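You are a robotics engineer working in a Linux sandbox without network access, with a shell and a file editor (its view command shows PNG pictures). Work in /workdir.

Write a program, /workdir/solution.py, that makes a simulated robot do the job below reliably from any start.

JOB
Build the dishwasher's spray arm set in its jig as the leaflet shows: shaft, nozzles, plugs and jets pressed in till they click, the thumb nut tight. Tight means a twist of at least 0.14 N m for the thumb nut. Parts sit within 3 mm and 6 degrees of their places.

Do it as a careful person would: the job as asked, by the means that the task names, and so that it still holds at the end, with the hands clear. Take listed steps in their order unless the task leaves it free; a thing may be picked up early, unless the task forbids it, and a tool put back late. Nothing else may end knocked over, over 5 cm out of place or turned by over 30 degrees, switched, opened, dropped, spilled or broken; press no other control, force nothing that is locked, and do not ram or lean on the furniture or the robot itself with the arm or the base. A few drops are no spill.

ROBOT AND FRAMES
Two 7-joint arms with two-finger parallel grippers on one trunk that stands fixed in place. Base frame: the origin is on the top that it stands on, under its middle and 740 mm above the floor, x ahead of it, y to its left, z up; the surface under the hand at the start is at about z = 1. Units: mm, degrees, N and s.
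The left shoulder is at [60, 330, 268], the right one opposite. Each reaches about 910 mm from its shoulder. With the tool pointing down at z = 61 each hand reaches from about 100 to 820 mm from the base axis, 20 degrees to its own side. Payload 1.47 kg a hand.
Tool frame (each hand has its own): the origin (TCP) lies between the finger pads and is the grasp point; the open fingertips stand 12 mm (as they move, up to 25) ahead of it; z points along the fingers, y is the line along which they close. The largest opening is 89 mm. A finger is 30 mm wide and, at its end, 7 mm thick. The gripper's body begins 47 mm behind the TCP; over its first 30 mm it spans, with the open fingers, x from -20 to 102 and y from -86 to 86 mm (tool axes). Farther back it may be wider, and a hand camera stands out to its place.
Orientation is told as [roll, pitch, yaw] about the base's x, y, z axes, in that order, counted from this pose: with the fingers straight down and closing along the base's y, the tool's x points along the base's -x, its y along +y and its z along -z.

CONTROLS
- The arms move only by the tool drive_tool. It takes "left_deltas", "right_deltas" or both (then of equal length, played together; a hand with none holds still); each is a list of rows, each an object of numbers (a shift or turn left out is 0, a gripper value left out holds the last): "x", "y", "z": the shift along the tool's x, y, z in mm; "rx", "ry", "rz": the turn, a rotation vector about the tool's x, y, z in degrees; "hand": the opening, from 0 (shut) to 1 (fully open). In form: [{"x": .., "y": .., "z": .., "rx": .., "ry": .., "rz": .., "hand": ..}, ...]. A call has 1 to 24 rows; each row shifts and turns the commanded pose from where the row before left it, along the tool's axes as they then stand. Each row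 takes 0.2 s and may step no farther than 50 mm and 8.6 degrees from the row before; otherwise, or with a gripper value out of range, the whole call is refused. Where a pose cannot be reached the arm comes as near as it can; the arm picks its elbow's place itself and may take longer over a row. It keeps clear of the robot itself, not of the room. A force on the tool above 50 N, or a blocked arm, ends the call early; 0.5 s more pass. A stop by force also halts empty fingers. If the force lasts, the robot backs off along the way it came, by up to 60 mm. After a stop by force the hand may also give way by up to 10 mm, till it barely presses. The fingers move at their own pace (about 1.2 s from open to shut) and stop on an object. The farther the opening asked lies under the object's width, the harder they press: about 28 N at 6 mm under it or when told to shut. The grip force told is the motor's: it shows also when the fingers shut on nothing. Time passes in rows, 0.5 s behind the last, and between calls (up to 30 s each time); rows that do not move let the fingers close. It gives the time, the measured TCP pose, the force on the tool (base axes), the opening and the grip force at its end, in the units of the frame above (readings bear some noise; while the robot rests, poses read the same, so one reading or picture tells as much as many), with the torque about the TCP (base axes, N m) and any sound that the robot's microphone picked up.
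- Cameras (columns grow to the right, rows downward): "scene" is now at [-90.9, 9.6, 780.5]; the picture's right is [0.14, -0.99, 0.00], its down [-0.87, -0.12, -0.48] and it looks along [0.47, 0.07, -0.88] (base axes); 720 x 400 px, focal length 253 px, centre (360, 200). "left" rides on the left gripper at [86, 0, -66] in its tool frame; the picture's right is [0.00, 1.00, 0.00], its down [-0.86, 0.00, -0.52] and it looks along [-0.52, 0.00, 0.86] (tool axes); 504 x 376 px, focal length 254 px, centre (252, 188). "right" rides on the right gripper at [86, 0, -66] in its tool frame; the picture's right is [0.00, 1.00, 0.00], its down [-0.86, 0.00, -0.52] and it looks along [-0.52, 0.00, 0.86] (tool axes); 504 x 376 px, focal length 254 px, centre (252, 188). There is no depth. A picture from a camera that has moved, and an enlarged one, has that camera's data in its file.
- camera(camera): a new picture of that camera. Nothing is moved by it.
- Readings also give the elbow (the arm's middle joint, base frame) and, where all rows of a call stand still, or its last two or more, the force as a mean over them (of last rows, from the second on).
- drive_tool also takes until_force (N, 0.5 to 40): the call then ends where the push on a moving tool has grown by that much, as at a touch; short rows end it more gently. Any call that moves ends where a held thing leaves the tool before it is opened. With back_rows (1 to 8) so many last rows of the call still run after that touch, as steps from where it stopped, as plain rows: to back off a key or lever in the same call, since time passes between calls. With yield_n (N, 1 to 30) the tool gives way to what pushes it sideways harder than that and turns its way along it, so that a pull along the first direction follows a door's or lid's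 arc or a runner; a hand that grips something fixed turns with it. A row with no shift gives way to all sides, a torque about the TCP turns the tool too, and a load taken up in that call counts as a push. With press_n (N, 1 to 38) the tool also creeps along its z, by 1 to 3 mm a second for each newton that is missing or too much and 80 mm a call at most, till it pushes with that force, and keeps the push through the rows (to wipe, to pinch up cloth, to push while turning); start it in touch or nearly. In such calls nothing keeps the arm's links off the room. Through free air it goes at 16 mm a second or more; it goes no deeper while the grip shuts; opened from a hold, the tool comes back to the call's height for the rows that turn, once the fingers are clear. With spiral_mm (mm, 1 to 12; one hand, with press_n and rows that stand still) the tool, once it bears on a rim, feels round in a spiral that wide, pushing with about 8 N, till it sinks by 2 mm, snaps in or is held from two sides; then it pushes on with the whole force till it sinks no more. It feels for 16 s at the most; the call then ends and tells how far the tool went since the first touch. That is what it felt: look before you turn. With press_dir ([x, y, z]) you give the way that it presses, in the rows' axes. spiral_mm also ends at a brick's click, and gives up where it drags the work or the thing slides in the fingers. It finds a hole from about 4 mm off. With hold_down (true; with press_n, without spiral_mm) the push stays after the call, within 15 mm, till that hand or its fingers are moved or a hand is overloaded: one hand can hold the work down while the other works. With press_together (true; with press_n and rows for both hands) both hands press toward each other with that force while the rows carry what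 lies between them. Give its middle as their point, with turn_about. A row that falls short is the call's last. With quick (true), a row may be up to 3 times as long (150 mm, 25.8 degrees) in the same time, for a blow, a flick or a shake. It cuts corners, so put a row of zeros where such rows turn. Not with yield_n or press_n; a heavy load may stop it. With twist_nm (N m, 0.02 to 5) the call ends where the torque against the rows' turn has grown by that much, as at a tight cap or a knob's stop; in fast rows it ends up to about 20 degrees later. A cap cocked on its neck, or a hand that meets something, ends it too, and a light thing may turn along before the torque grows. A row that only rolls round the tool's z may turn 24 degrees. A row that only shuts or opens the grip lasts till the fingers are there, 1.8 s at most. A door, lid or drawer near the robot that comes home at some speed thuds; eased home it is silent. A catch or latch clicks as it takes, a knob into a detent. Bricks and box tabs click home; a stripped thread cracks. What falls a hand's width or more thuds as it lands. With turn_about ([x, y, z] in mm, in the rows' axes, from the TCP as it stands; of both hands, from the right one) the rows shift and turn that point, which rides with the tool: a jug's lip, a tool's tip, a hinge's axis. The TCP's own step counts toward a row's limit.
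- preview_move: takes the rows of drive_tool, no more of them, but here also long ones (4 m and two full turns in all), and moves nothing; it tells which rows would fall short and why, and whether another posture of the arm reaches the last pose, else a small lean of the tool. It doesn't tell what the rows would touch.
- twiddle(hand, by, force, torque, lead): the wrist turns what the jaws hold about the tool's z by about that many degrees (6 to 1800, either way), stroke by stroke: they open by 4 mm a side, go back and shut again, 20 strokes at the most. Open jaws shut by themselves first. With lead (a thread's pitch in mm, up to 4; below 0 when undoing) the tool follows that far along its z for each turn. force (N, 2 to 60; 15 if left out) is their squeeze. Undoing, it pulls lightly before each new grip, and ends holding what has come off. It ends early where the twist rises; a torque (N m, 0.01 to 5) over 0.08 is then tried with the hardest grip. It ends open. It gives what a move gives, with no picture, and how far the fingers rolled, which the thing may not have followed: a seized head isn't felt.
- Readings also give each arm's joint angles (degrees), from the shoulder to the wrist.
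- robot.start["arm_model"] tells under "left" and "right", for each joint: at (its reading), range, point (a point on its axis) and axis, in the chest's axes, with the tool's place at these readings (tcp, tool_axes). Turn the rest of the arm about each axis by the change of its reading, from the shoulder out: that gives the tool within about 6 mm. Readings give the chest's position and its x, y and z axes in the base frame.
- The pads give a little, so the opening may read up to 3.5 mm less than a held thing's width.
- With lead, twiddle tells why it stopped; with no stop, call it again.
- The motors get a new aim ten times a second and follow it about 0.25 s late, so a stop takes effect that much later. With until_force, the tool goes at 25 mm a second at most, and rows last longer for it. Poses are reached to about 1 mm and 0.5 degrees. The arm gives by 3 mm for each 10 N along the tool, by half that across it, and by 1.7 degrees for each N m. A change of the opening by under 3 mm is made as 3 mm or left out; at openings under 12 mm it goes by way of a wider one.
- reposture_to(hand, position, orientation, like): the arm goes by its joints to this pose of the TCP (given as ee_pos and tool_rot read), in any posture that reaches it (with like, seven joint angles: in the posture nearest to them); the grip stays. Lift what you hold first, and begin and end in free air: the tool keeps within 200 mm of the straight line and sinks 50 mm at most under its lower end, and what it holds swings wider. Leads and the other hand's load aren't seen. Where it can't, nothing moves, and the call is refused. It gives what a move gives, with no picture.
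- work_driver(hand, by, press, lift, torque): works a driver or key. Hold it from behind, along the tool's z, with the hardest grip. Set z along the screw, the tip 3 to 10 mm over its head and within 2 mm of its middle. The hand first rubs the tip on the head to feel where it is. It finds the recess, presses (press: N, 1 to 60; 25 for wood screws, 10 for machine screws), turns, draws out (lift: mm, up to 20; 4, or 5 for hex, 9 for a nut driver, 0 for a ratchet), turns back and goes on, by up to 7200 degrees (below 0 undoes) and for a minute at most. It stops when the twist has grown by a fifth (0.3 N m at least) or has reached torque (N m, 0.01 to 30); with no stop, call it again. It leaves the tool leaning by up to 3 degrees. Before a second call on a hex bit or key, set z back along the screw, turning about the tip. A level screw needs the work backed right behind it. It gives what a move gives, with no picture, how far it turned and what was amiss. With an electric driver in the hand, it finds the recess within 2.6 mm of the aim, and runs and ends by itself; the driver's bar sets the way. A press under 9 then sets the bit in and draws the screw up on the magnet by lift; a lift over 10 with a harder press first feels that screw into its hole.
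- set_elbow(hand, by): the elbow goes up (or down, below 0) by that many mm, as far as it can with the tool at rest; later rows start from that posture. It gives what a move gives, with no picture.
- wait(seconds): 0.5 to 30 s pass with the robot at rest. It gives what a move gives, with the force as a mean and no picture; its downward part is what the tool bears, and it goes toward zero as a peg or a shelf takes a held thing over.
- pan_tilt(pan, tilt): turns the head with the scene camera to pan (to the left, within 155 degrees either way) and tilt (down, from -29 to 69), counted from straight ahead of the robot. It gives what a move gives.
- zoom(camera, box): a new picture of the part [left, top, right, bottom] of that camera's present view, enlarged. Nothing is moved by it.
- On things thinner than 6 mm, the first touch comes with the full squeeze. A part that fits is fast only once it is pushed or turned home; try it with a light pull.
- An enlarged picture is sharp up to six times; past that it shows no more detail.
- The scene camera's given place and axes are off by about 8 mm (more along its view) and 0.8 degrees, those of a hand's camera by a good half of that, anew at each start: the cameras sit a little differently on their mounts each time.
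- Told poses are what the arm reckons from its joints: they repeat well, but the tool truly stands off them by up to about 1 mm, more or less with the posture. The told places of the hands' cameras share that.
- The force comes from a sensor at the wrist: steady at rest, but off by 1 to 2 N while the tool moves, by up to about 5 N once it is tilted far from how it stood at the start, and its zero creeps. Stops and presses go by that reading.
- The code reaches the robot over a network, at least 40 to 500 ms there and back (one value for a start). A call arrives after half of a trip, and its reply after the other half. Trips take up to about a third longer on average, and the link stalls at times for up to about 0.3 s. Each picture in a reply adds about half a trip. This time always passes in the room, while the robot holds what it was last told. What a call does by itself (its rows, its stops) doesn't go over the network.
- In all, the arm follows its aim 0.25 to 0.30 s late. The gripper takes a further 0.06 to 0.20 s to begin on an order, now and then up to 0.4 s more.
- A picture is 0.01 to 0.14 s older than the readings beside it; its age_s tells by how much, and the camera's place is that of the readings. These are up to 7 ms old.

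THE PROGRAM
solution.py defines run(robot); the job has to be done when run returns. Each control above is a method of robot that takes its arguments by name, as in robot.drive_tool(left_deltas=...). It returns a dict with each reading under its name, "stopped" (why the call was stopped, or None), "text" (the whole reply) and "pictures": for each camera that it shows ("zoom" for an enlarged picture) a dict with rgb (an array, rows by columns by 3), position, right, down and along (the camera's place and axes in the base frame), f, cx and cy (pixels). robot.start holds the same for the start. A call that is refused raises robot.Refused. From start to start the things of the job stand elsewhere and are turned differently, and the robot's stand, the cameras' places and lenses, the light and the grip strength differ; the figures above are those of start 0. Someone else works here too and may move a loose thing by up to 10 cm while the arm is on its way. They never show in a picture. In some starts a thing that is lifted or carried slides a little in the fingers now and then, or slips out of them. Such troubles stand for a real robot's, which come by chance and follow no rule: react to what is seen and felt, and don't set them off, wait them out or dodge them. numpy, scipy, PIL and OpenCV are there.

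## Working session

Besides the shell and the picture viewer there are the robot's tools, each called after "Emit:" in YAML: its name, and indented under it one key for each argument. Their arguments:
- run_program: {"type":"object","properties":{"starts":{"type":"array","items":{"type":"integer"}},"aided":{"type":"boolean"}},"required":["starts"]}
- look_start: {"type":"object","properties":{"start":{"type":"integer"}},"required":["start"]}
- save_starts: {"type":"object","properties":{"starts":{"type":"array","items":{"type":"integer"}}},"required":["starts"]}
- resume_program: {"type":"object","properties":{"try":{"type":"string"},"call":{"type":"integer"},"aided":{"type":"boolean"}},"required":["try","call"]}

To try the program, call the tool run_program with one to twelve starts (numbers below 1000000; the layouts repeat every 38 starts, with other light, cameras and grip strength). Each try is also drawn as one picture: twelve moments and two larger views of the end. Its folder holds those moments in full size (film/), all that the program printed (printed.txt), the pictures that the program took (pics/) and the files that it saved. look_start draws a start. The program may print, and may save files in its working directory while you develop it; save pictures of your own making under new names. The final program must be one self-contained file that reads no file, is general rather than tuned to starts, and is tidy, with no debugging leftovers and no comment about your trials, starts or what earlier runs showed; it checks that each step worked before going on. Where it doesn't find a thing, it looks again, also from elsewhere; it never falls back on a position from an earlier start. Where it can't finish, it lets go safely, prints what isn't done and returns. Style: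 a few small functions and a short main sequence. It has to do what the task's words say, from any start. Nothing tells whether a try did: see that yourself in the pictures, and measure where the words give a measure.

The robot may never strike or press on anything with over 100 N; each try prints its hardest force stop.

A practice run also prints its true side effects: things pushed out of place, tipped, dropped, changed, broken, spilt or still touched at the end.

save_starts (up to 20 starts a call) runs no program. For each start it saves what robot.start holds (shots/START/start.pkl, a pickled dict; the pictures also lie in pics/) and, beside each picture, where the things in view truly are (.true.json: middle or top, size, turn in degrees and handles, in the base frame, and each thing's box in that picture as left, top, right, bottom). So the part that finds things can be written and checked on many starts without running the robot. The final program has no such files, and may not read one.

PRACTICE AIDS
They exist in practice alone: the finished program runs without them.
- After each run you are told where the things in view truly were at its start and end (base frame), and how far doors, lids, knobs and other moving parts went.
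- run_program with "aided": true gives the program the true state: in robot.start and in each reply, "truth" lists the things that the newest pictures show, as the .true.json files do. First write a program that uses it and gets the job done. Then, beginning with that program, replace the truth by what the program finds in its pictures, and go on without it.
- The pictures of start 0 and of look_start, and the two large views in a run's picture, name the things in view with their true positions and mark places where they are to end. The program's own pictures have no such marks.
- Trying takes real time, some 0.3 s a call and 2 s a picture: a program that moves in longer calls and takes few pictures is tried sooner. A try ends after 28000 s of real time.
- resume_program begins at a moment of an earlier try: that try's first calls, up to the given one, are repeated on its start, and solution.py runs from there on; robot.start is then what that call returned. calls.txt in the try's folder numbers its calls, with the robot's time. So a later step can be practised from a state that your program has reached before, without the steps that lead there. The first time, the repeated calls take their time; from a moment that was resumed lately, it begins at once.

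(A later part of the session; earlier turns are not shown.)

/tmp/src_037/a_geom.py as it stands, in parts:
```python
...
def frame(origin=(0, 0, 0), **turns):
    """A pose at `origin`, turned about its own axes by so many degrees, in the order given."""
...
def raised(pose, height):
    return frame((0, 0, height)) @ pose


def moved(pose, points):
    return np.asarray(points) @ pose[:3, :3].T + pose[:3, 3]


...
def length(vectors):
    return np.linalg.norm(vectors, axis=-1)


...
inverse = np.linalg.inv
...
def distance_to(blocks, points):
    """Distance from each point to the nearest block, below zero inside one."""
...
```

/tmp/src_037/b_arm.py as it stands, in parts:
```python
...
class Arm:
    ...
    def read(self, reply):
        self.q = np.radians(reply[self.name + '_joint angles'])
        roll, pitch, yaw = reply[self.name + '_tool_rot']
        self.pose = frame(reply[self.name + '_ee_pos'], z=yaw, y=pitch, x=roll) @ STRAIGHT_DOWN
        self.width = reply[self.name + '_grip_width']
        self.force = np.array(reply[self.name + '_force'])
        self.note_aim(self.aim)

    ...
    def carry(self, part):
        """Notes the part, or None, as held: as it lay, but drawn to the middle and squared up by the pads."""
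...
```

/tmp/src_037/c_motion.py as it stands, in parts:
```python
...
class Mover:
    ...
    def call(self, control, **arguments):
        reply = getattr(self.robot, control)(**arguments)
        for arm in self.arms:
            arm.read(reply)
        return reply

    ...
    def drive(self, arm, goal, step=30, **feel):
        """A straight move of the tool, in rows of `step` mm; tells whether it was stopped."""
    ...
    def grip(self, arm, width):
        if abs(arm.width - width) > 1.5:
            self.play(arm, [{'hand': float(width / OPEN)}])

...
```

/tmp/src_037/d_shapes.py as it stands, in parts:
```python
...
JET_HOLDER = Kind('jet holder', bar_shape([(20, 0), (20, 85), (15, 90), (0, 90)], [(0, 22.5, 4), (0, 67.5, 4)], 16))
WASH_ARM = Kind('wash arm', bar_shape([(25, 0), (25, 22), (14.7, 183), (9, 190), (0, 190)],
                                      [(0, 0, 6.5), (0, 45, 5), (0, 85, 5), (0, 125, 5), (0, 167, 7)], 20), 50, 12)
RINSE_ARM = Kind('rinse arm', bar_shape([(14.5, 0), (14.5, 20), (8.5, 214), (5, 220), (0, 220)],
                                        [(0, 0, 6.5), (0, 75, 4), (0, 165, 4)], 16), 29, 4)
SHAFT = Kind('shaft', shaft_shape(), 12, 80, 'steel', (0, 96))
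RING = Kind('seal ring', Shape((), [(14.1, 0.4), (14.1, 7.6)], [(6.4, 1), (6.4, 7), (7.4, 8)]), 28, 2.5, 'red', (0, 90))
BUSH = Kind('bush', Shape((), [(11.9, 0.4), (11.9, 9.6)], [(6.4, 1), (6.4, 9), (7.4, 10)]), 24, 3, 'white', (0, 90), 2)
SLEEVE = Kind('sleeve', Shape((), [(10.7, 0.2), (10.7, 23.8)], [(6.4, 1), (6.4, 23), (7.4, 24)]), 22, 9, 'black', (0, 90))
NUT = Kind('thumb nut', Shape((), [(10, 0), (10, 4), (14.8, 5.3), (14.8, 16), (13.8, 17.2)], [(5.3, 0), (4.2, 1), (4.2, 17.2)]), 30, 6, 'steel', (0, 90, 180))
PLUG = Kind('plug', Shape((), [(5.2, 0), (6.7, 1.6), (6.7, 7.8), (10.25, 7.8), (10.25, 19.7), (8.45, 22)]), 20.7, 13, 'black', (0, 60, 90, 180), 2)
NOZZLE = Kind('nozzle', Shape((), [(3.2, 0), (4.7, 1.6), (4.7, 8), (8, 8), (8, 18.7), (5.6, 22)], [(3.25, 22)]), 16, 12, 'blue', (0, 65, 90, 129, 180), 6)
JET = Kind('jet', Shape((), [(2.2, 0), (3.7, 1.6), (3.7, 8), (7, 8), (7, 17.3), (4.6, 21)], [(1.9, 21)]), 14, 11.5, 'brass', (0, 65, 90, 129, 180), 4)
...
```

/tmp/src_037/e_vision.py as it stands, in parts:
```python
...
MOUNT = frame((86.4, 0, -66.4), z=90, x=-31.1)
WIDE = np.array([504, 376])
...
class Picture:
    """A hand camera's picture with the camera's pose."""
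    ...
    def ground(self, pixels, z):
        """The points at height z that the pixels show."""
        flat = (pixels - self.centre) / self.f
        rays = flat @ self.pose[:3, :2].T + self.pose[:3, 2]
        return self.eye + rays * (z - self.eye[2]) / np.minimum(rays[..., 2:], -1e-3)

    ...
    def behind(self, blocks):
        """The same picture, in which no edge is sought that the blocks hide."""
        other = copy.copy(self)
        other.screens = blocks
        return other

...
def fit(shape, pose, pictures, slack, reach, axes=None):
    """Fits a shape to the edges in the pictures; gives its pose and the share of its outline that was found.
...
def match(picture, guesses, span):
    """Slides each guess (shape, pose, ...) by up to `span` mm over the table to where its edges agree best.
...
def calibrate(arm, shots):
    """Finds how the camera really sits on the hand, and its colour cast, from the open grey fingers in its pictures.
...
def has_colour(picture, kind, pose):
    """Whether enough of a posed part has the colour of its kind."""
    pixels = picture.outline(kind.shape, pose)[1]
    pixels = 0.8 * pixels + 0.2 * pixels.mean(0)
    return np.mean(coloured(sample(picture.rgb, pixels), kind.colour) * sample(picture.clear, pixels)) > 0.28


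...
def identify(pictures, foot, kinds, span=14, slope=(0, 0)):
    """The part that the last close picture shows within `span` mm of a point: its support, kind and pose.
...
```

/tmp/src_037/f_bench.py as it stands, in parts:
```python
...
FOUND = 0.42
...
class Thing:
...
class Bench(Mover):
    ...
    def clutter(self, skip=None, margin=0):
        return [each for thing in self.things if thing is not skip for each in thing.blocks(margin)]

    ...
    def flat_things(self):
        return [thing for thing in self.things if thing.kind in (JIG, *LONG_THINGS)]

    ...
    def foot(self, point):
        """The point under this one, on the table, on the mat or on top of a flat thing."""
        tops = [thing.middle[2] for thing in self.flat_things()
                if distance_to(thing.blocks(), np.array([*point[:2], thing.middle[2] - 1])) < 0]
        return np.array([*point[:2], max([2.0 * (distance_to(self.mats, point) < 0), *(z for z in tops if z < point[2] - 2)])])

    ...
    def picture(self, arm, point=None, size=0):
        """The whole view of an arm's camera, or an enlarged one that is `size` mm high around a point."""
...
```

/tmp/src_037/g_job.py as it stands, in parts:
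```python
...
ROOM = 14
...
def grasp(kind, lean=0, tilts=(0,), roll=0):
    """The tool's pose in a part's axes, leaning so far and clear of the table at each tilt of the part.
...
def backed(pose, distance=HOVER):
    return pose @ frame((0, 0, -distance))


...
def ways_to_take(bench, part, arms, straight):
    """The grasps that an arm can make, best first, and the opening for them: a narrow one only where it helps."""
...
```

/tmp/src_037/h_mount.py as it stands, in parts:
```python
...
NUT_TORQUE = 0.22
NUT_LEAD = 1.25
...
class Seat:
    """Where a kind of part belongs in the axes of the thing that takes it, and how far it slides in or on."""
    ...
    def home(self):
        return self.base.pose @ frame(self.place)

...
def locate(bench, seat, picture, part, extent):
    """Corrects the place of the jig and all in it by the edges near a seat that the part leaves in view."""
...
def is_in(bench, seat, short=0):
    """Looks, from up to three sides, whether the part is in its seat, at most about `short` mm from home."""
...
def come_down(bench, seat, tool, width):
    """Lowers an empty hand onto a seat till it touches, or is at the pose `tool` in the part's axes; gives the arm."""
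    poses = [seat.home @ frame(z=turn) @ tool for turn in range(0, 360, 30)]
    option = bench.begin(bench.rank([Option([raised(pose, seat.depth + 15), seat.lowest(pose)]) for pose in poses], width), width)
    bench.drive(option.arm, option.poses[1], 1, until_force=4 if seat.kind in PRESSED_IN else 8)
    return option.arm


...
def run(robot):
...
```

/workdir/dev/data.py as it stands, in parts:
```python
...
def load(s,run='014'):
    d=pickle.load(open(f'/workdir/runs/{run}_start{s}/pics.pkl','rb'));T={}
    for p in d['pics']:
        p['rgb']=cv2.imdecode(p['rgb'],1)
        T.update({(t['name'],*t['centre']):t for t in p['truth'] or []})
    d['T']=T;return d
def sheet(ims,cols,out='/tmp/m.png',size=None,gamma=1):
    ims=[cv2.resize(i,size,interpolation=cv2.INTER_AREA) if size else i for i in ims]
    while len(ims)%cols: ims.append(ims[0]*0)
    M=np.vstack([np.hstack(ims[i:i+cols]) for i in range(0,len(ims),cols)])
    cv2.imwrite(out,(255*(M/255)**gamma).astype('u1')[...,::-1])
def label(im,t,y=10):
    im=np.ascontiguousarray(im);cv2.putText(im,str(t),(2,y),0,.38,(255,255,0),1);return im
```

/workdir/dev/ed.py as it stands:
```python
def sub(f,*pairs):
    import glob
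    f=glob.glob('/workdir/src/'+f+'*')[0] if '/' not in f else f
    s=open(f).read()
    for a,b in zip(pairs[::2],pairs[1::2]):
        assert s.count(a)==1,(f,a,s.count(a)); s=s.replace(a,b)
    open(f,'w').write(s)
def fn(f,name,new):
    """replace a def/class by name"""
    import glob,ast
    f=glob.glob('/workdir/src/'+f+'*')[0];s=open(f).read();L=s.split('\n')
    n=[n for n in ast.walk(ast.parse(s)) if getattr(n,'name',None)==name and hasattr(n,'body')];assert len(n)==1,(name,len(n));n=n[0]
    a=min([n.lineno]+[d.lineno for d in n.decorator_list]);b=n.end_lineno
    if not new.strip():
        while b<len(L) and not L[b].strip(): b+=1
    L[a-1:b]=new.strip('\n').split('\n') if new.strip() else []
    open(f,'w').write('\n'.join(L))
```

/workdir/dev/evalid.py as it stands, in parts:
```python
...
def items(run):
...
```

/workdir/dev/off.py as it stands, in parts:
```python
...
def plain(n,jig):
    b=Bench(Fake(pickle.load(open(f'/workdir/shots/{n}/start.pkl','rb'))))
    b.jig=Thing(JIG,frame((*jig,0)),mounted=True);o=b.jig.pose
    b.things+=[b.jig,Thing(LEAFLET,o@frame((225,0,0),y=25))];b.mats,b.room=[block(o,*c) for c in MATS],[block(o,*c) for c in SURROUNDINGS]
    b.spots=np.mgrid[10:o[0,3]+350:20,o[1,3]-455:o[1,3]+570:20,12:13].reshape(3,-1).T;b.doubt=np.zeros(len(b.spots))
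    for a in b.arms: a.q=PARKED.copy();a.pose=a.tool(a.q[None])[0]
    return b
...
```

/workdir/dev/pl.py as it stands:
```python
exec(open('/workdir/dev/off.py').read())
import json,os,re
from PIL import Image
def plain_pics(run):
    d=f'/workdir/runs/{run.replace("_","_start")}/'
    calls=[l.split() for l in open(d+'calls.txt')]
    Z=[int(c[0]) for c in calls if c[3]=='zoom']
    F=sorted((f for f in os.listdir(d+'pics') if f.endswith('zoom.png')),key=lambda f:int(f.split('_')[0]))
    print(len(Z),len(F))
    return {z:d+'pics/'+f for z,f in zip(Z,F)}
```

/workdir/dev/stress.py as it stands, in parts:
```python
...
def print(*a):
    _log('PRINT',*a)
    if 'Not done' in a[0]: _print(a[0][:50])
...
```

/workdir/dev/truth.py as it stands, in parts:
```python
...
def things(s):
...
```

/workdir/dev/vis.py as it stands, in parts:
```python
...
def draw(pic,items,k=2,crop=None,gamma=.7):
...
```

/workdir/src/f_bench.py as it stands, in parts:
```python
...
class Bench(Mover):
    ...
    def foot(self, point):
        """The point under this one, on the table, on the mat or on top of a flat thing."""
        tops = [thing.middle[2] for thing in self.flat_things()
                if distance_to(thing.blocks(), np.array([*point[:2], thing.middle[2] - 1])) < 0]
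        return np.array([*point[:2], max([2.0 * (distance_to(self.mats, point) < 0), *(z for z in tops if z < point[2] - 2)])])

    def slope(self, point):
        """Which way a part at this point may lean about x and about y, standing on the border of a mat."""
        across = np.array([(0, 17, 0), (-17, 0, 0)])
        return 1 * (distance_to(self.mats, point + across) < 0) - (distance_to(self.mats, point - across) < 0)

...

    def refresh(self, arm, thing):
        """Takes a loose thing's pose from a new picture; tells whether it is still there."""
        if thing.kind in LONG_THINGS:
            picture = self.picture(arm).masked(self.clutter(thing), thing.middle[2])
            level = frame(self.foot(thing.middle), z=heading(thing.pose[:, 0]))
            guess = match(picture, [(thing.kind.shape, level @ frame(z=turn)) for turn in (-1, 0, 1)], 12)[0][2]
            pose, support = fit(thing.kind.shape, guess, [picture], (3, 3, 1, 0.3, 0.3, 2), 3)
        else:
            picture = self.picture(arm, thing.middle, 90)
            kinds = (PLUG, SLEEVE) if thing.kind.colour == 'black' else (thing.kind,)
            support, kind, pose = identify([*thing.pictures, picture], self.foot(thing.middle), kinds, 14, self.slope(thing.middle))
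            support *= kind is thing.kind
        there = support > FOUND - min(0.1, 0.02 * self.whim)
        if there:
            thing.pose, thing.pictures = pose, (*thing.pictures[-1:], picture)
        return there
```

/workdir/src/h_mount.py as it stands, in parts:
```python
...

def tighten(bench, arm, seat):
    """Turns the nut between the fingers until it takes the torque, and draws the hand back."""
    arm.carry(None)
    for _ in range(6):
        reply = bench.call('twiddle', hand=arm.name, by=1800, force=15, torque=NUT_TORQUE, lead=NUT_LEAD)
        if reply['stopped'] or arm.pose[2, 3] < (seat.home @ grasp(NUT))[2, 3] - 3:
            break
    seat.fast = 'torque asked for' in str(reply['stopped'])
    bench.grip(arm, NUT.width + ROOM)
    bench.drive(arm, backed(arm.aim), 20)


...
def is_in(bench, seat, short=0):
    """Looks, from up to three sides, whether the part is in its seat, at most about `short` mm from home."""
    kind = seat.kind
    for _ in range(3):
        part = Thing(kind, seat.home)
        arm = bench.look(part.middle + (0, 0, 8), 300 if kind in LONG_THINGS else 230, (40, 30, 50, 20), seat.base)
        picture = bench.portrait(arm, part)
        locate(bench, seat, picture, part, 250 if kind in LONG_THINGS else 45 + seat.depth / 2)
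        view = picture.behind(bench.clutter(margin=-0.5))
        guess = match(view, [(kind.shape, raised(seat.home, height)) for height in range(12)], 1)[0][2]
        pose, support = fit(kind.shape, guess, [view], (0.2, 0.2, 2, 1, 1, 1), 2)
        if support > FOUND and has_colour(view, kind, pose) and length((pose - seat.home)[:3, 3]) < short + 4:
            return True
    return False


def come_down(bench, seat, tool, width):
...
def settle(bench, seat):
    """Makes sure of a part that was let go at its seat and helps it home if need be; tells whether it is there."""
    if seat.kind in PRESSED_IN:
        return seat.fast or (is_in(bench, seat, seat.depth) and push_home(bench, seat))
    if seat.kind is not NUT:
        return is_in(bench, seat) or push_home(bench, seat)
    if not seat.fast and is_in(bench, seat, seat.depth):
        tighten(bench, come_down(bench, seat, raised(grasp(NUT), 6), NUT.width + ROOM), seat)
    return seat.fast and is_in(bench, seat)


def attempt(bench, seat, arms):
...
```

View /tmp/m.png

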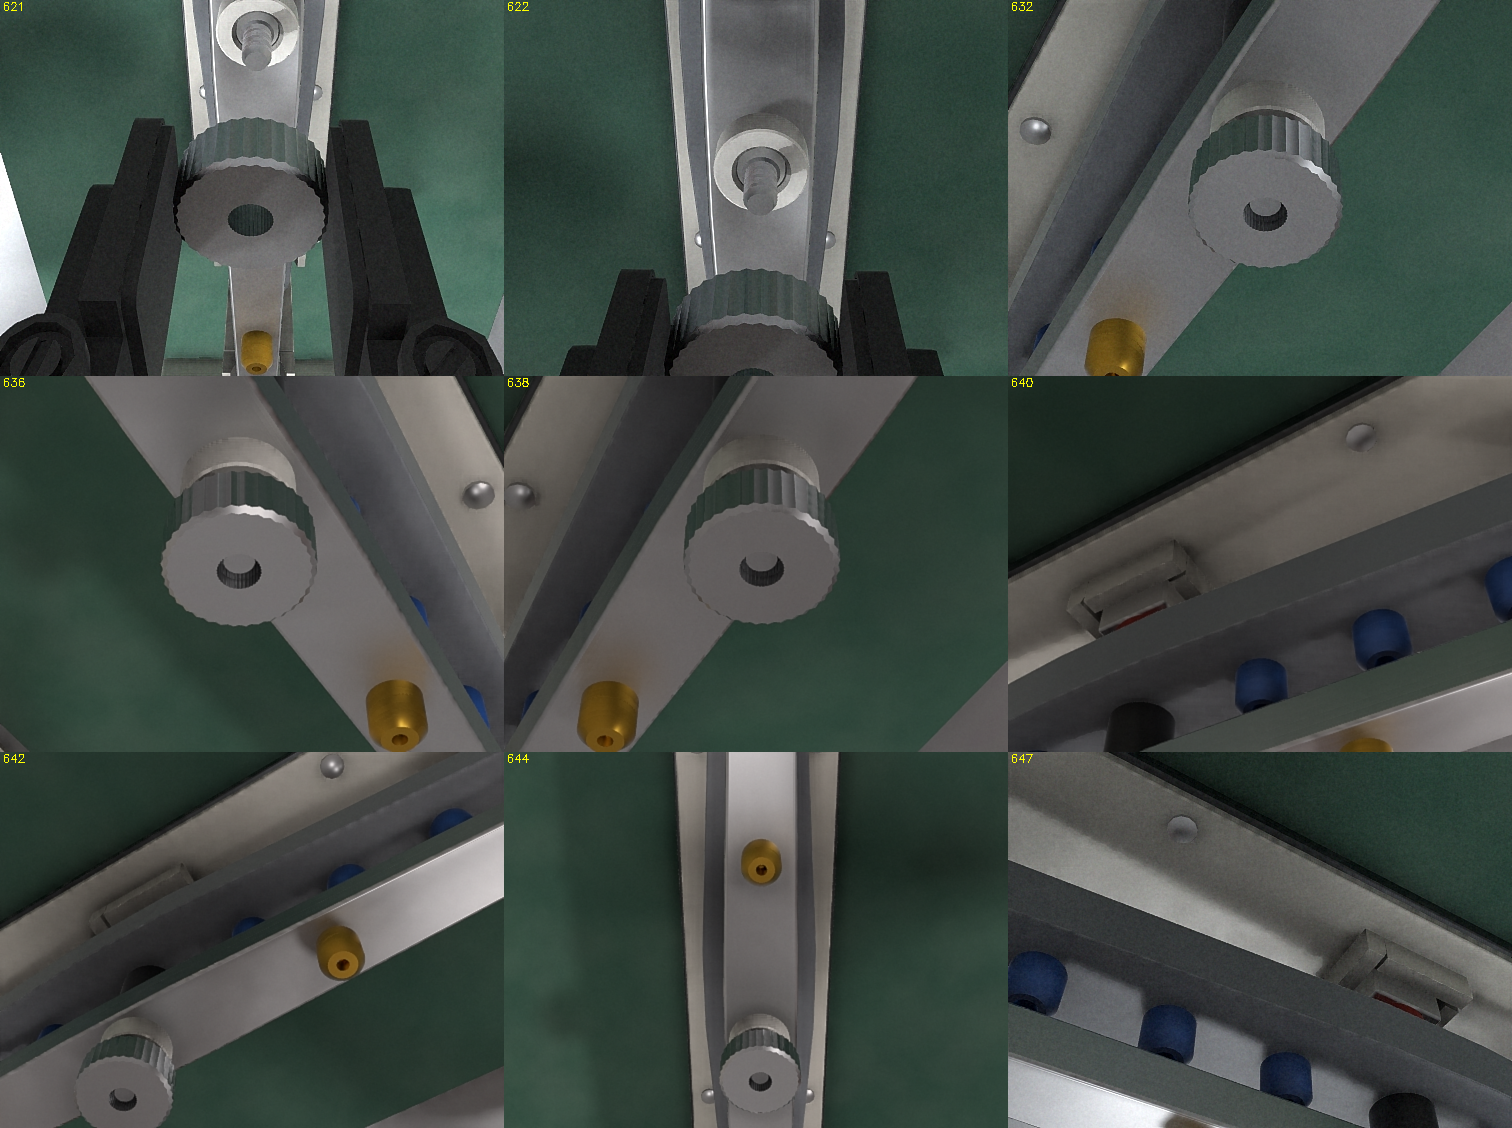

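```bash
cd /workdir && cat >> dev/pl.py <<'E'
def ppic(f,width=88.8):
    d=json.load(open(f[:-3]+'json'));d['rgb']=np.array(Image.open(f).convert('RGB'))
    told=frame(d['position']);told[:3,:3]=np.transpose([d['right'],d['down'],d['along']])
    return Picture(types.SimpleNamespace(camera_error=np.eye(4),cast=1,width=width,pose=told@inverse(MOUNT)),d)
E
python3 - <<'E'
exec(open('/workdir/dev/pl.py').read())
J={1000:(369,-70),1001:(319,30),1002:(369,30),1003:(369,80),1004:(369,-70),1005:(319,180),1006:(369,180),1008:(369,-70),1009:(369,-70),1010:(369,-70),1011:(369,-70)}
ims=[]
for s,j in J.items():
    M=plain_pics(f'038_{s}')
    tw=max(int(l.split()[0]) for l in open(f'/workdir/runs/038_start{s}/calls.txt') if 'twiddle' in l)
    for k in [k for k in M if k>tw][:3]:
        p=ppic(M[k]);home=frame((*j,122))
        g=match(p,[(NUT.shape,home)],12)[0]
        pose,sup=fit(NUT.shape,g[2],[p],(2,2,.5,1,1,1),2)
        print(s,k,round(g[0],2),round(sup,2),pose[:3,3]-home[:3,3],has_colour(p,NUT,pose))
        if s in(1011,1002): ims.append(label(draw(p,[(NUT.shape,pose)],2,(moved(pose,(0,0,8)),500)),f'{s} {k}'))
sheet(ims,3)
E
grep -h -A400 "MOUNT thumb" runs/03[5-7]*/log.txt | grep is_in | cut -c1-90 | head -50
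```

```text
134 134
1000 734 0.6 0.64 [1.3 4.1 0.6] True
160 160
1001 885 0.56 0.56 [ 1.3 -1.1 -0.5] True
108 108
1002 631 0.41 0.6 [1.5 8.3 0.3] True
1002 635 0.54 0.67 [-1.5 -0.5  0.3] True
124 124
1003 753 0.5 0.69 [-3.6 -4.1  0.2] True
108 108
1004 653 0.7 0.69 [-0.3 -5.6  0.5] True
120 120
1005 669 0.42 0.59 [1.7 4.3 0.3] True
1005 671 0.62 0.71 [-2.3  3.8  0.5] True
118 118
1006 681 0.58 0.71 [-6.4  3.6  0.4] True
105 105
1008 599 0.63 0.41 [ 4.2  2.4 -0.4] True
102 102
1009 631 0.42 0.38 [ 6.6 -2.6 -0.4] True
120 120
1010 722 0.57 0.57 [-2.2  7.2  0.5] True
358 358
1011 632 0.46 0.46 [0.5 1.8 0.4] True
1011 636 0.61 0.7 [-2.9 -0.7  0.5] True
1011 638 0.52 0.69 [-0.2 -3.4  0.5] True
 637 1148.4   is_in True 0.77 [ 0.5 -0.   1.9] r[-0.4  0.4  0. ]
 677 1273.9   is_in True 0.74 [0.7 0.1 2.1] r[-0.3 -0.9  0. ]
 795 1644.2   is_in True 0.66 [-0.7  0.5  0.8] r[ 0.4 -0.3 -0. ]
 883 1800.6   is_in True 0.75 [0.6 0.  1.9] r[ 0.3  0.4 -0. ]
 712 1457.7   is_in True 0.76 [-0.5 -0.6  0.2] r[ 0.1 -0.  -0. ]
 658 1360.6   is_in True 0.71 [ 0.6 -0.1  1.3] r[-0.2 -0.3 -0. ]
 681 1293.5   is_in True 0.71 [-0.  -0.7  2.6] r[-0.5  0.3 -0. ]
 818 1630.2   is_in True 0.74 [-0.6 -0.4  1.1] r[-0.5 -0.  -0. ]
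 689 1444.8   is_in True 0.77 [ 0.1 -0.5  1.2] r[-0.3 -0.5 -0. ]
 693 1376.7   is_in True 0.75 [-0.   0.2  0.9] r[ 0.5  0.2 -0. ]
1053 2134.3   is_in True 0.6 [ 0.8 -0.8  1.2] r[ 0.3  0.6 -0. ]
 617 1244.1   is_in True 0.71 [ 0.6 -0.1  1.8] r[-0.1 -0.4 -0. ]
 687 1519.4   is_in True 0.72 [ 0.6 -0.6  2. ] r[-0.2 -0.3  0. ]
 812 1818.5   is_in True 0.66 [0.4 0.5 0.9] r[ 0.8 -0.1 -0. ]
 649 1368.6   is_in True 0.72 [0.6 0.1 0.2] r[-0.  -0.6 -0. ]
 637 1236.5   is_in True 0.76 [ 0.5 -0.5  1.9] r[-0.  -0.2 -0. ]
 737 1415.9   is_in True 0.74 [-0.   0.4  1. ] r[-0.  -0.4 -0. ]
 623 1228.6   is_in True 0.77 [0.5 0.2 1.6] r[-0.4  0.1 -0. ]
 650 1277.4   is_in True 0.75 [0.  0.5 0.6] r[ 0.2 -0.3  0. ]
 641 1413.7   is_in True 0.75 [-0.   0.5  0.8] r[-0.1 -0.1 -0. ]
 771 1510.2   is_in True 0.75 [-0.7  0.1  0.2] r[-0.3  0.6  0. ]
 650 1366.3   is_in False 0.1 [-0.6 -0.6  6.8] r[ 0.  -0.1 -0. ]
 722 1518.9   is_in False 0.17 [-0.6 -0.6 -0.8] r[0.4 0.2 0. ]
 805 1835.4   is_in True 0.8 [ 0.6 -0.4  0.7] r[ 0.   0.3 -0. ]
 618 1112.0   is_in False 0.13 [-0.6 -0.6 -0.2] r[ 0.1 -0.3 -0. ]
```

View /tmp/m.png

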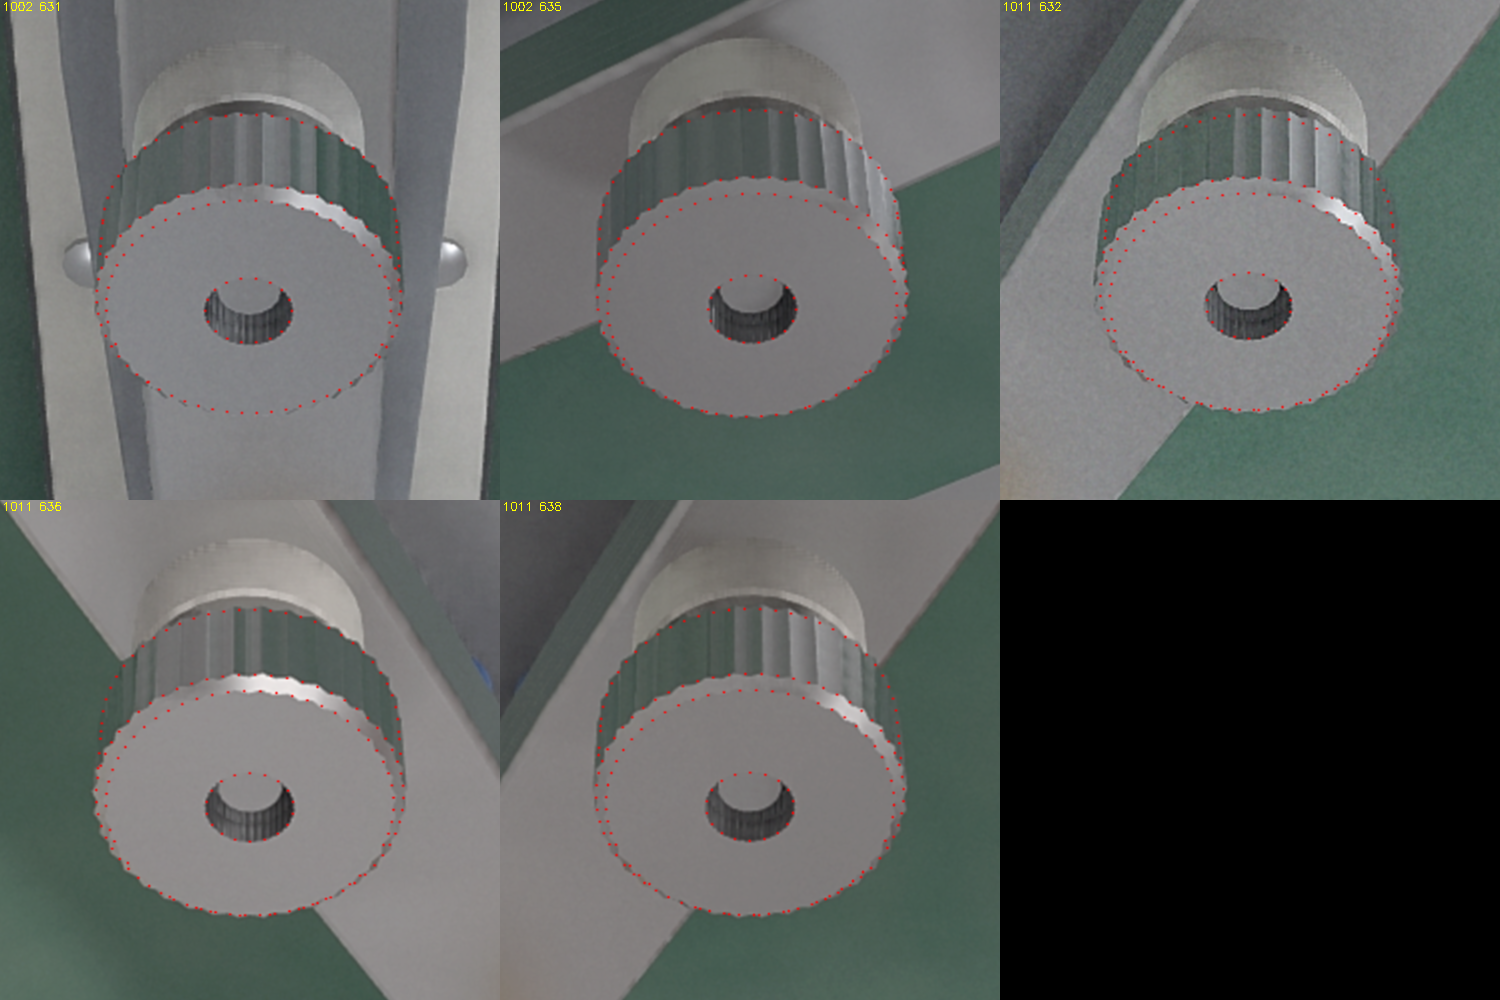

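```bash
cd /workdir && for f in runs/03[356]*/log.txt; do awk '/MOUNT thumb/{m=1} m&&/  home /{h=$0} m&&/twidd/{t=$0} END{split(h,a,/[][]/); split(t,b,/[][]/); n=split(a[2],x," "); k=split(b[2],y," "); if(n) printf "%.1f/%.1f ", y[3]-x[3], y[3]}' $f; done; echo; grep -h twidd runs/036_start175/log.txt | cut -c1-600
python3 - <<'E'
exec(open('/workdir/dev/pl.py').read())
print((frame((0,0,122))@grasp(NUT))[2,3])
M=plain_pics('038_1007')
ims=[];pt=np.array([309,-45,23.])
for k,f in M.items():
    d=json.load(open(f[:-3]+'json'));v=(pt-d['position'])@np.transpose([d['right'],d['down'],d['along']]);u=v[:2]/v[2]*d['f']+(d['cx'],d['cy'])
    if v[2]>0 and abs(u[0]-252)<130 and abs(u[1]-188)<110: ims.append(label(cv2.resize(np.array(Image.open(f).convert('RGB')),None,fx=.6,fy=.6),str(k)))
print(len(ims));sheet(ims[:20],5)
E
```

```text
1.4/153.7 2.5/155.0 2.7/156.2 2.3/155.2 1.3/154.3 1.2/153.9 2.9/155.7 1.9/154.5 2.5/155.2 0.9/153.5 1.8/154.2 1.1/154.0 1.6/154.3 2.8/155.6 1.7/154.2 0.3/152.8 2.0/154.7 1.5/154.3 1.2/153.6 2.1/154.9 1.3/153.8 2.7/155.1 1.2/153.8 2.3/155.2 0.9/153.6 2.0/154.8 2.0/154.7 1.0/154.9 0.4/153.2 3.0/155.8 0.7/153.6 2.4/155.1 
 644 1183.6       twidd r {'by': 1800, 'force': 15, 'torque': 0.22, 'lead': 1.25} [369.2 -70.1 158.8] [-0.8  0.1 59.7] F [0.  2.2 1.5] w 44.8 0 fingers rolled: 1110.0 | strokes: 7
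 645 1247.7       twidd r {'by': 1800, 'force': 15, 'torque': 0.22, 'lead': 1.25} [369.1 -71.  155.8] [ 0.2  0.2 59.2] F [0.  2.3 1.7] w 44.8 0 fingers rolled: 900.0 | strokes: 6
 646 1272.5       twidd r {'by': 1800, 'force': 15, 'torque': 0.22, 'lead': 1.25} [369.5 -70.4 155.8] [  0.5   0.  156.9] F [0.1 2.  1.7] w 44.8 0 fingers rolled: 132.0 | strokes: 3 | stopped: the twist at the wrist rose to the torque asked for
152.67174773134658
282 282
69
```

View /tmp/m.png

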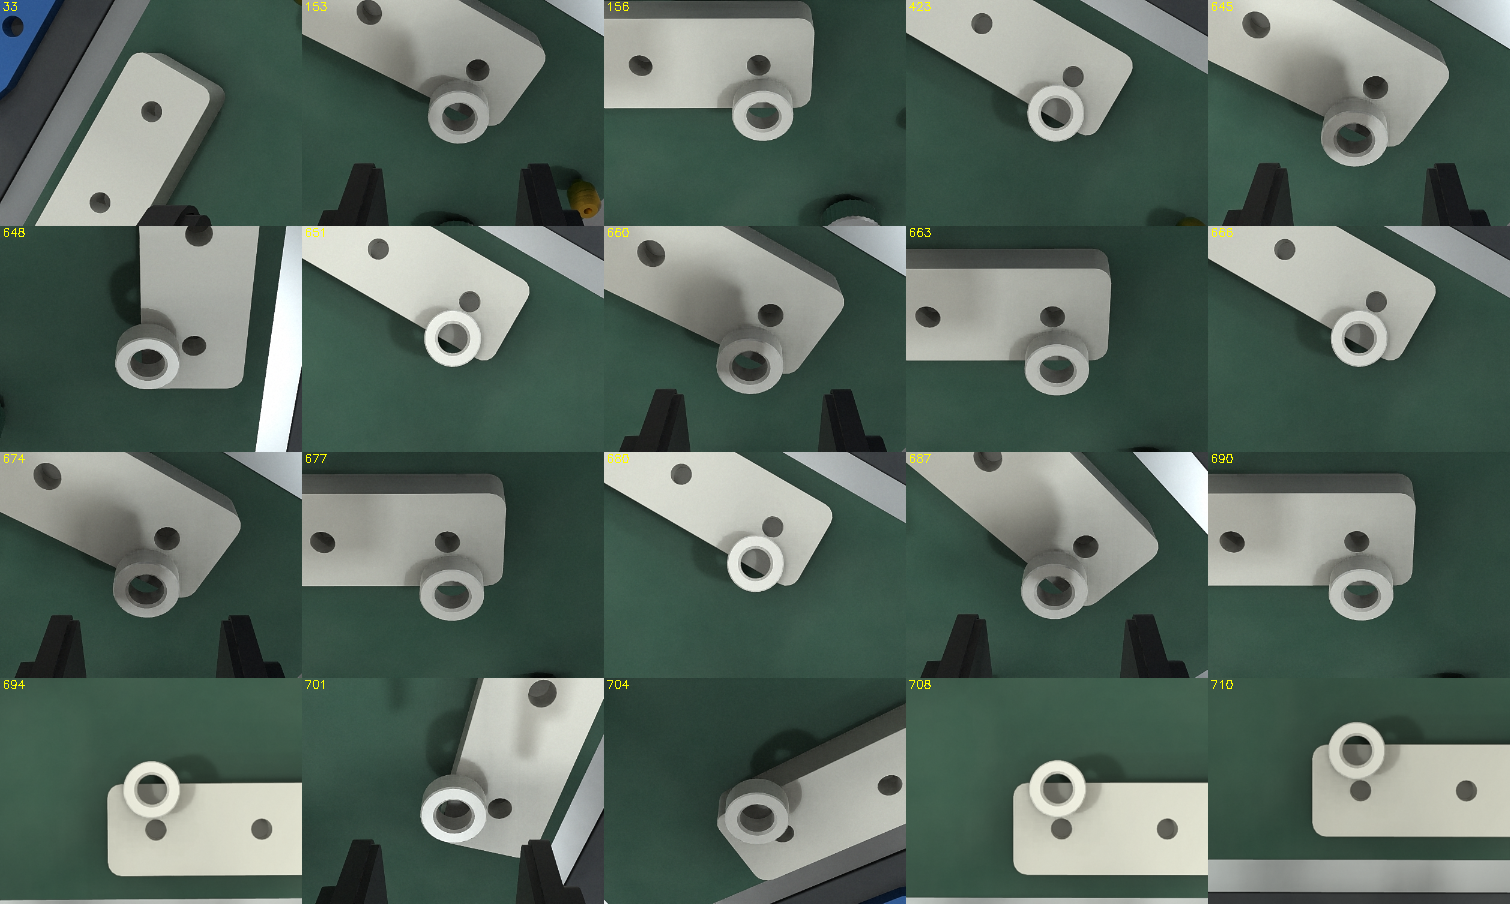

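```bash
cd /workdir && cat >> dev/pl.py <<'E'
def pdata(f):
    d=json.load(open(f[:-3]+'json'));d['rgb']=np.array(Image.open(f).convert('RGB'));return d
def toolof(d):
    told=frame(d['position']);told[:3,:3]=np.transpose([d['right'],d['down'],d['along']]);return told@inverse(MOUNT)
def cams(run):
    out={}
    for n in('left','right'):
        d=pdata(f'/workdir/runs/{run.replace("_","_start")}/pics/000_{n}.png');a=types.SimpleNamespace(width=88.8,pose=toolof(d))
        print(n,round(calibrate(a,[d]),2),d['f']);out[n]=a
    return out
def cpic(a,f,width=88.8):
    d=pdata(f);a.pose=toolof(d);a.width=width;return Picture(a,d)
E
python3 - <<'E'
exec(open('/workdir/dev/pl.py').read())
M=plain_pics('038_1011');C=cams('038_1011')
b=plain(0,(369.3,-70))
def add(k,base,pl): b.things.append(Thing(k,base.pose@frame(pl),mounted=True));return b.things[-1]
sh=add(SHAFT,b.jig,(0,0,14));add(RING,sh,(0,0,20));add(BUSH,sh,(0,0,28));w=add(WASH_ARM,sh,(0,0,38))
for h in(-167,167): add(PLUG,w,(0,h,12))
for h in(-45,45,-85,85,-125,125): add(NOZZLE,w,(0,h,12))
add(SLEEVE,sh,(0,0,58));r=add(RINSE_ARM,sh,(0,0,82))
for h in(-75,75,-165,165): add(JET,r,(0,h,8))
add(BUSH,sh,(0,0,98));seat=Seat(NUT,sh,(0,0,108),15);ims=[]
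for k,n in((632,'right'),(636,'left'),(638,'left')):
    p=cpic(C[n],M[k]);kind=NUT
    ims.append(label(draw(p,[(t.kind.shape,t.pose) for t in (r,b.things[-1],Thing(NUT,seat.home))],1),f'{k} before'))
    print(locate(b,seat,p,Thing(NUT,seat.home),52.5),seat.home[:3,3])
    view=p.behind(b.clutter(margin=-.5))
    guess = match(view, [(kind.shape, raised(seat.home, height)) for height in range(12)], 1)[0][2]
    pose, support = fit(kind.shape, guess, [view], (0.2, 0.2, 2, 1, 1, 1), 2)
    print(k,support,(pose-seat.home)[:3,3],has_colour(view,kind,pose))
    ims.append(label(draw(p,[(t.kind.shape,t.pose) for t in (r,b.things[-1],Thing(NUT,pose))],1),f'{k} after'))
sheet(ims[::2]+ims[1::2],3)
E
```

```text
358 358
left 0.97 254.3
right 0.96 254.3
True [368.8 -71.8 122. ]
632 0.6435525889581053 [0.5 0.5 0.9] True
True [367.9 -71.3 122. ]
636 0.7303642502166696 [ 0.1 -0.7  2.3] True
True [370.1 -72.  122. ]
638 0.7149308319542721 [0.2 0.6 1. ] True
```

View /tmp/m.png

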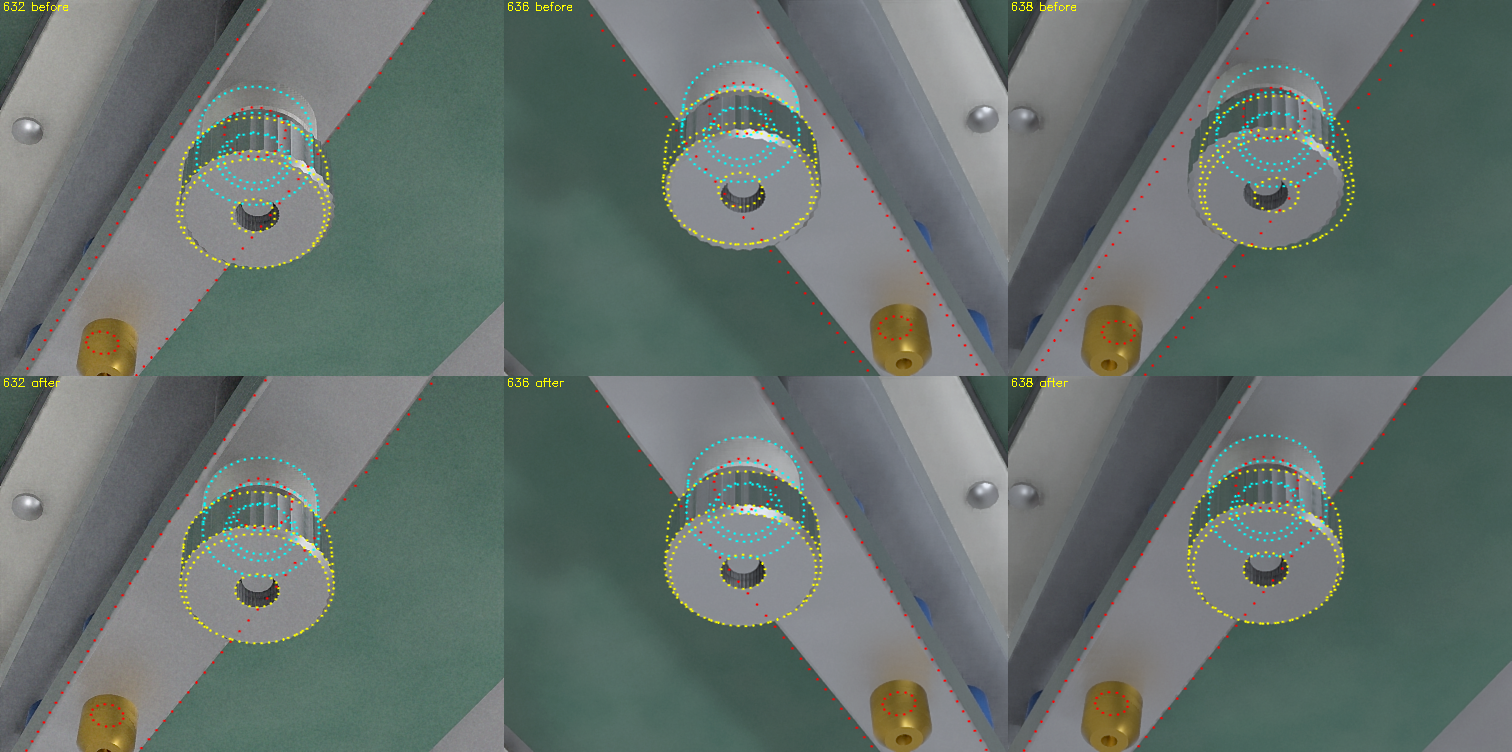

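```bash
cd /workdir && python3 - <<'E'
exec(open('dev/ed.py').read())
sub('f_',"np.array([*point[:2], thing.middle[2] - 1])) < 0]","np.array([*point[:2], thing.middle[2] - 1])) < 4]",
'''    def slope(self, point):''','''    def perches(self, part):
        """Where along its last line of sight the middle of a part may be: over the table, or over a flat thing."""
        floor = self.foot(part.middle)[2]
        yield part.middle
        for level in {2, *(round(thing.middle[2]) for thing in self.flat_things())} if part.pictures else ():
            sight = part.pictures[-1].eye - part.middle
            middle = part.middle + sight / sight[2] * (level - floor)
            if abs(level - floor) > 3 > abs(level - self.foot(middle)[2]) and distance_to(self.clutter(part), middle) > 2:
                yield middle

    def slope(self, point):''',
'''            picture = self.picture(arm, thing.middle, 90)
            kinds = (PLUG, SLEEVE) if thing.kind.colour == 'black' else (thing.kind,)
            support, kind, pose = identify([*thing.pictures, picture], self.foot(thing.middle), kinds, 14, self.slope(thing.middle))
            support *= kind is thing.kind
''','''            picture = self.picture(arm, thing.middle, 90)
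            pose, support = self.recognise(picture, thing)
''',
'''    def refresh(self, arm, thing):''','''    def recognise(self, picture, part):
        """The pose of a known part in a new close picture, and its support."""
        kinds, results = (PLUG, SLEEVE) if part.kind.colour == 'black' else (part.kind,), [(0, None, 0)]
        for middle in self.perches(part):
            support, kind, pose = identify([*part.pictures, picture], self.foot(middle), kinds, 14, self.slope(middle))
            if kind is part.kind:
                results.append((support - length((moved(pose, kind.shape.middle) - middle)[:2]) / 70, pose, support))
        return max(results, key=lambda result: result[0])[1:]

    def refresh(self, arm, thing):''')
sub('h_','''    kind = seat.kind
    for _ in range(3):''','''    kind, before = seat.kind, [(thing, thing.pose) for thing in bench.things]
    for _ in range(3):''','''< short + 4:
            return True
''','''< short + 4:
            return True
        for thing, pose in before:
            thing.pose = pose
''')
fn('h_','tighten','''
def tighten(bench, arm, seat, short=0):
    """Turns the nut and draws the hand back; tells whether it took the torque, at most about `short` mm from home."""
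    arm.carry(None)
    for _ in range(6):
        reply = bench.call('twiddle', hand=arm.name, by=1800, force=15, torque=NUT_TORQUE, lead=NUT_LEAD)
        to_go = arm.pose[2, 3] - (seat.home @ grasp(NUT))[2, 3]
        if reply['stopped'] or to_go < -3:
            break
    bench.grip(arm, NUT.width + ROOM)
    bench.drive(arm, backed(arm.aim), 20)
    return 'torque asked for' in str(reply['stopped']) and to_go < short + 4.5
''')
sub('h_','''        tighten(bench, arm, seat)
    else:''','''        seat.fast = tighten(bench, arm, seat)
    else:''','''    if not seat.fast and is_in(bench, seat, seat.depth):
        tighten(bench, come_down(bench, seat, raised(grasp(NUT), 6), NUT.width + ROOM), seat)
    return seat.fast and is_in(bench, seat)
''','''    if not seat.fast and is_in(bench, seat, seat.depth):
        arm = come_down(bench, seat, raised(grasp(NUT), 6), NUT.width + ROOM)
        return tighten(bench, arm, seat, 6) and is_in(bench, seat)
    return seat.fast
''')
E
python3 - <<'E'
exec(open('/workdir/dev/pl.py').read())
M=plain_pics('038_1007');C=cams('038_1007')
b=plain(0,(369.3,330));a=C['right']
import glob
# jet holder pose from its picture
p=cpic(a,M[694]);r=match(p,[(JET_HOLDER.shape,frame((380,-62,2),z=90))],10)[0][2];hp,s=fit(JET_HOLDER.shape,r,[p],(3,3,0,0,0,1),3);print(hp[:3,3],s)
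for off in (0,3,-3):
  b.things=b.things[:2]+[Thing(JET_HOLDER,frame((0,off,0))@hp)]
  for k0,ks in((651,(660,663)),(666,(674,677)),(680,(687,690)),(694,(701,704)),(423,(645,648))):
    c=cpic(a,M[k0]);pt=c.ground(WIDE/2,12);sup,kind,pose=identify([c],b.foot(pt),[BUSH],16);t=Thing(kind,pose,(c,));out=f'{off} {k0} {sup:.2f} {t.middle.round(1)}'
    for k,w in zip(ks,(38,88.8)):
        p=cpic(a,M[k],w);n=len(list(b.perches(t)));pose,sup=b.recognise(p,t)
        if sup>FOUND: t.pose,t.pictures=pose,(*t.pictures[-1:],p)
        out+=f' | {k} n{n} {sup:.2f} {t.middle.round(1)}'
    print(out)
b.things.append(t);print(len(ways_to_take(b,t,b.arms,True)[0]))
E
for s in 201 199 203 205; do echo == $s; grep -E "DROP|PRINT|CAP|DISLODGE" runs/037_start$s/log.txt | cut -c1-110 | uniq -f2 -c | tail -12; done
```

```text
282 282
left 0.92 254.3
right 0.95 254.3
[379.6 -60.1   2. ] 0.6878764324321184
0 651 0.44 [308.8 -54.1   7.2] | 660 n2 0.68 [310.  -53.4  23.2] | 663 n1 0.68 [304.6 -53.   23.2]
0 666 0.43 [307.8 -53.    7.2] | 674 n2 0.68 [309.7 -53.2  23.2] | 677 n1 0.68 [304.8 -53.   23.2]
0 680 0.40 [309.2 -53.4   7.2] | 687 n2 0.69 [312.  -52.6  23.2] | 690 n1 0.69 [304.7 -52.9  23.2]
0 694 0.45 [308.3 -43.2   7.2] | 701 n2 0.71 [318.  -46.3  23.2] | 704 n1 0.71 [317.6 -39.2  23.2]
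0 423 0.46 [308.6 -54.1   7.2] | 645 n2 0.69 [309.8 -52.9  23.2] | 648 n1 0.72 [317.6 -49.   23.2]
3 651 0.44 [308.8 -54.1   7.2] | 660 n2 0.68 [310.  -53.4  23.2] | 663 n1 0.68 [304.6 -53.   23.2]
3 666 0.43 [307.8 -53.    7.2] | 674 n2 0.68 [309.7 -53.2  23.2] | 677 n1 0.68 [304.8 -53.   23.2]
3 680 0.40 [309.2 -53.4   7.2] | 687 n2 0.69 [312.  -52.6  23.2] | 690 n1 0.69 [304.7 -52.9  23.2]
3 694 0.45 [308.3 -43.2   7.2] | 701 n2 0.71 [318.  -46.3  23.2] | 704 n1 0.71 [317.6 -39.2  23.2]
3 423 0.46 [308.6 -54.1   7.2] | 645 n2 0.69 [309.8 -52.9  23.2] | 648 n1 0.72 [317.6 -49.   23.2]
-3 651 0.44 [308.8 -54.1   7.2] | 660 n2 0.68 [310.  -53.4  23.2] | 663 n1 0.68 [304.6 -53.   23.2]
-3 666 0.43 [307.8 -53.    7.2] | 674 n2 0.68 [309.7 -53.2  23.2] | 677 n1 0.68 [304.8 -53.   23.2]
-3 680 0.40 [309.2 -53.4   7.2] | 687 n2 0.69 [312.  -52.6  23.2] | 690 n1 0.69 [304.7 -52.9  23.2]
-3 694 0.45 [308.3 -43.2   7.2] | 701 n2 0.71 [318.  -46.3  23.2] | 704 n1 0.71 [317.6 -39.2  23.2]
-3 423 0.46 [308.6 -54.1   7.2] | 645 n2 0.69 [309.8 -52.9  23.2] | 648 n1 0.72 [317.6 -49.   23.2]
373
== 201
      1  376  708.1 DROP nozzle 1 [370.6 214.1 106.6]
      1  378  710.5 PRINT Setback: the nozzle slipped out of the fingers
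      1  385  721.3 PRINT Setback: the nozzle is not in its seat
      1  484  894.9 DROP jet 0.98 [368.6 291.9 146.7]
      1  486  897.3 PRINT Setback: the jet slipped out of the fingers
      1  493  906.7 PRINT Setback: the jet is not in its seat
      1  538  972.2 PRINT Setback: the jet did not find its way in
      1  605 1088.5 DROP thumb nut 0.75 [419.2 176.2 179.4]
      1  607 1091.2 PRINT Setback: the thumb nut slipped out of the fingers
      1  618 1112.0 PRINT Setback: the thumb nut is not in its seat
      1  927 1526.3 PRINT Setback: CAP
      1  927 1526.3 PRINT Not done: the thumb nut and the parts after it are not mounted
== 199
      1  219  636.0 PRINT Setback: no arm reaches there
      1  229  683.4   DISLODGE seal ring[ 435 -159    6]t7
      1  229  683.4 PRINT Setback: no arm reaches there
      1  243  732.3   DISLODGE seal ring[ 435 -159    6]t8
      1  243  732.3 PRINT Setback: no arm reaches there
      1  253  779.0   DISLODGE seal ring[ 436 -159    6]t12
      1  253  779.0 PRINT Setback: no arm reaches there
      1  266  826.1   DISLODGE seal ring[ 435 -158    6]t4
      1  266  826.1 PRINT Setback: no arm reaches there
      1  274  867.7   DISLODGE seal ring[ 436 -159    6]t8
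      1  274  867.7 PRINT Setback: no arm reaches there
      1  274  867.7 PRINT Not done: the seal ring and the parts after it are not mounted
== 203
      1  110  233.6 DROP seal ring 0.63 [280.   56.  250.4]
      1  112  236.1 PRINT Setback: the seal ring slipped out of the fingers
      1  131  270.6 PRINT Setback: the seal ring is not in its seat
      1  438  663.3 PRINT Setback: CAP
      1  438  663.3 PRINT Not done: the seal ring and the parts after it are not mounted
== 205
      1  122  266.4 DROP bush 0.56 [350.4 -34.8 134.9]
      1  124  270.0 PRINT Setback: the bush slipped out of the fingers
      1  144  306.9 PRINT Setback: the bush is not in its seat
      1  559 1010.0 PRINT Setback: no bush was found
      1  559 1010.0 PRINT Not done: the bush and the parts after it are not mounted
```

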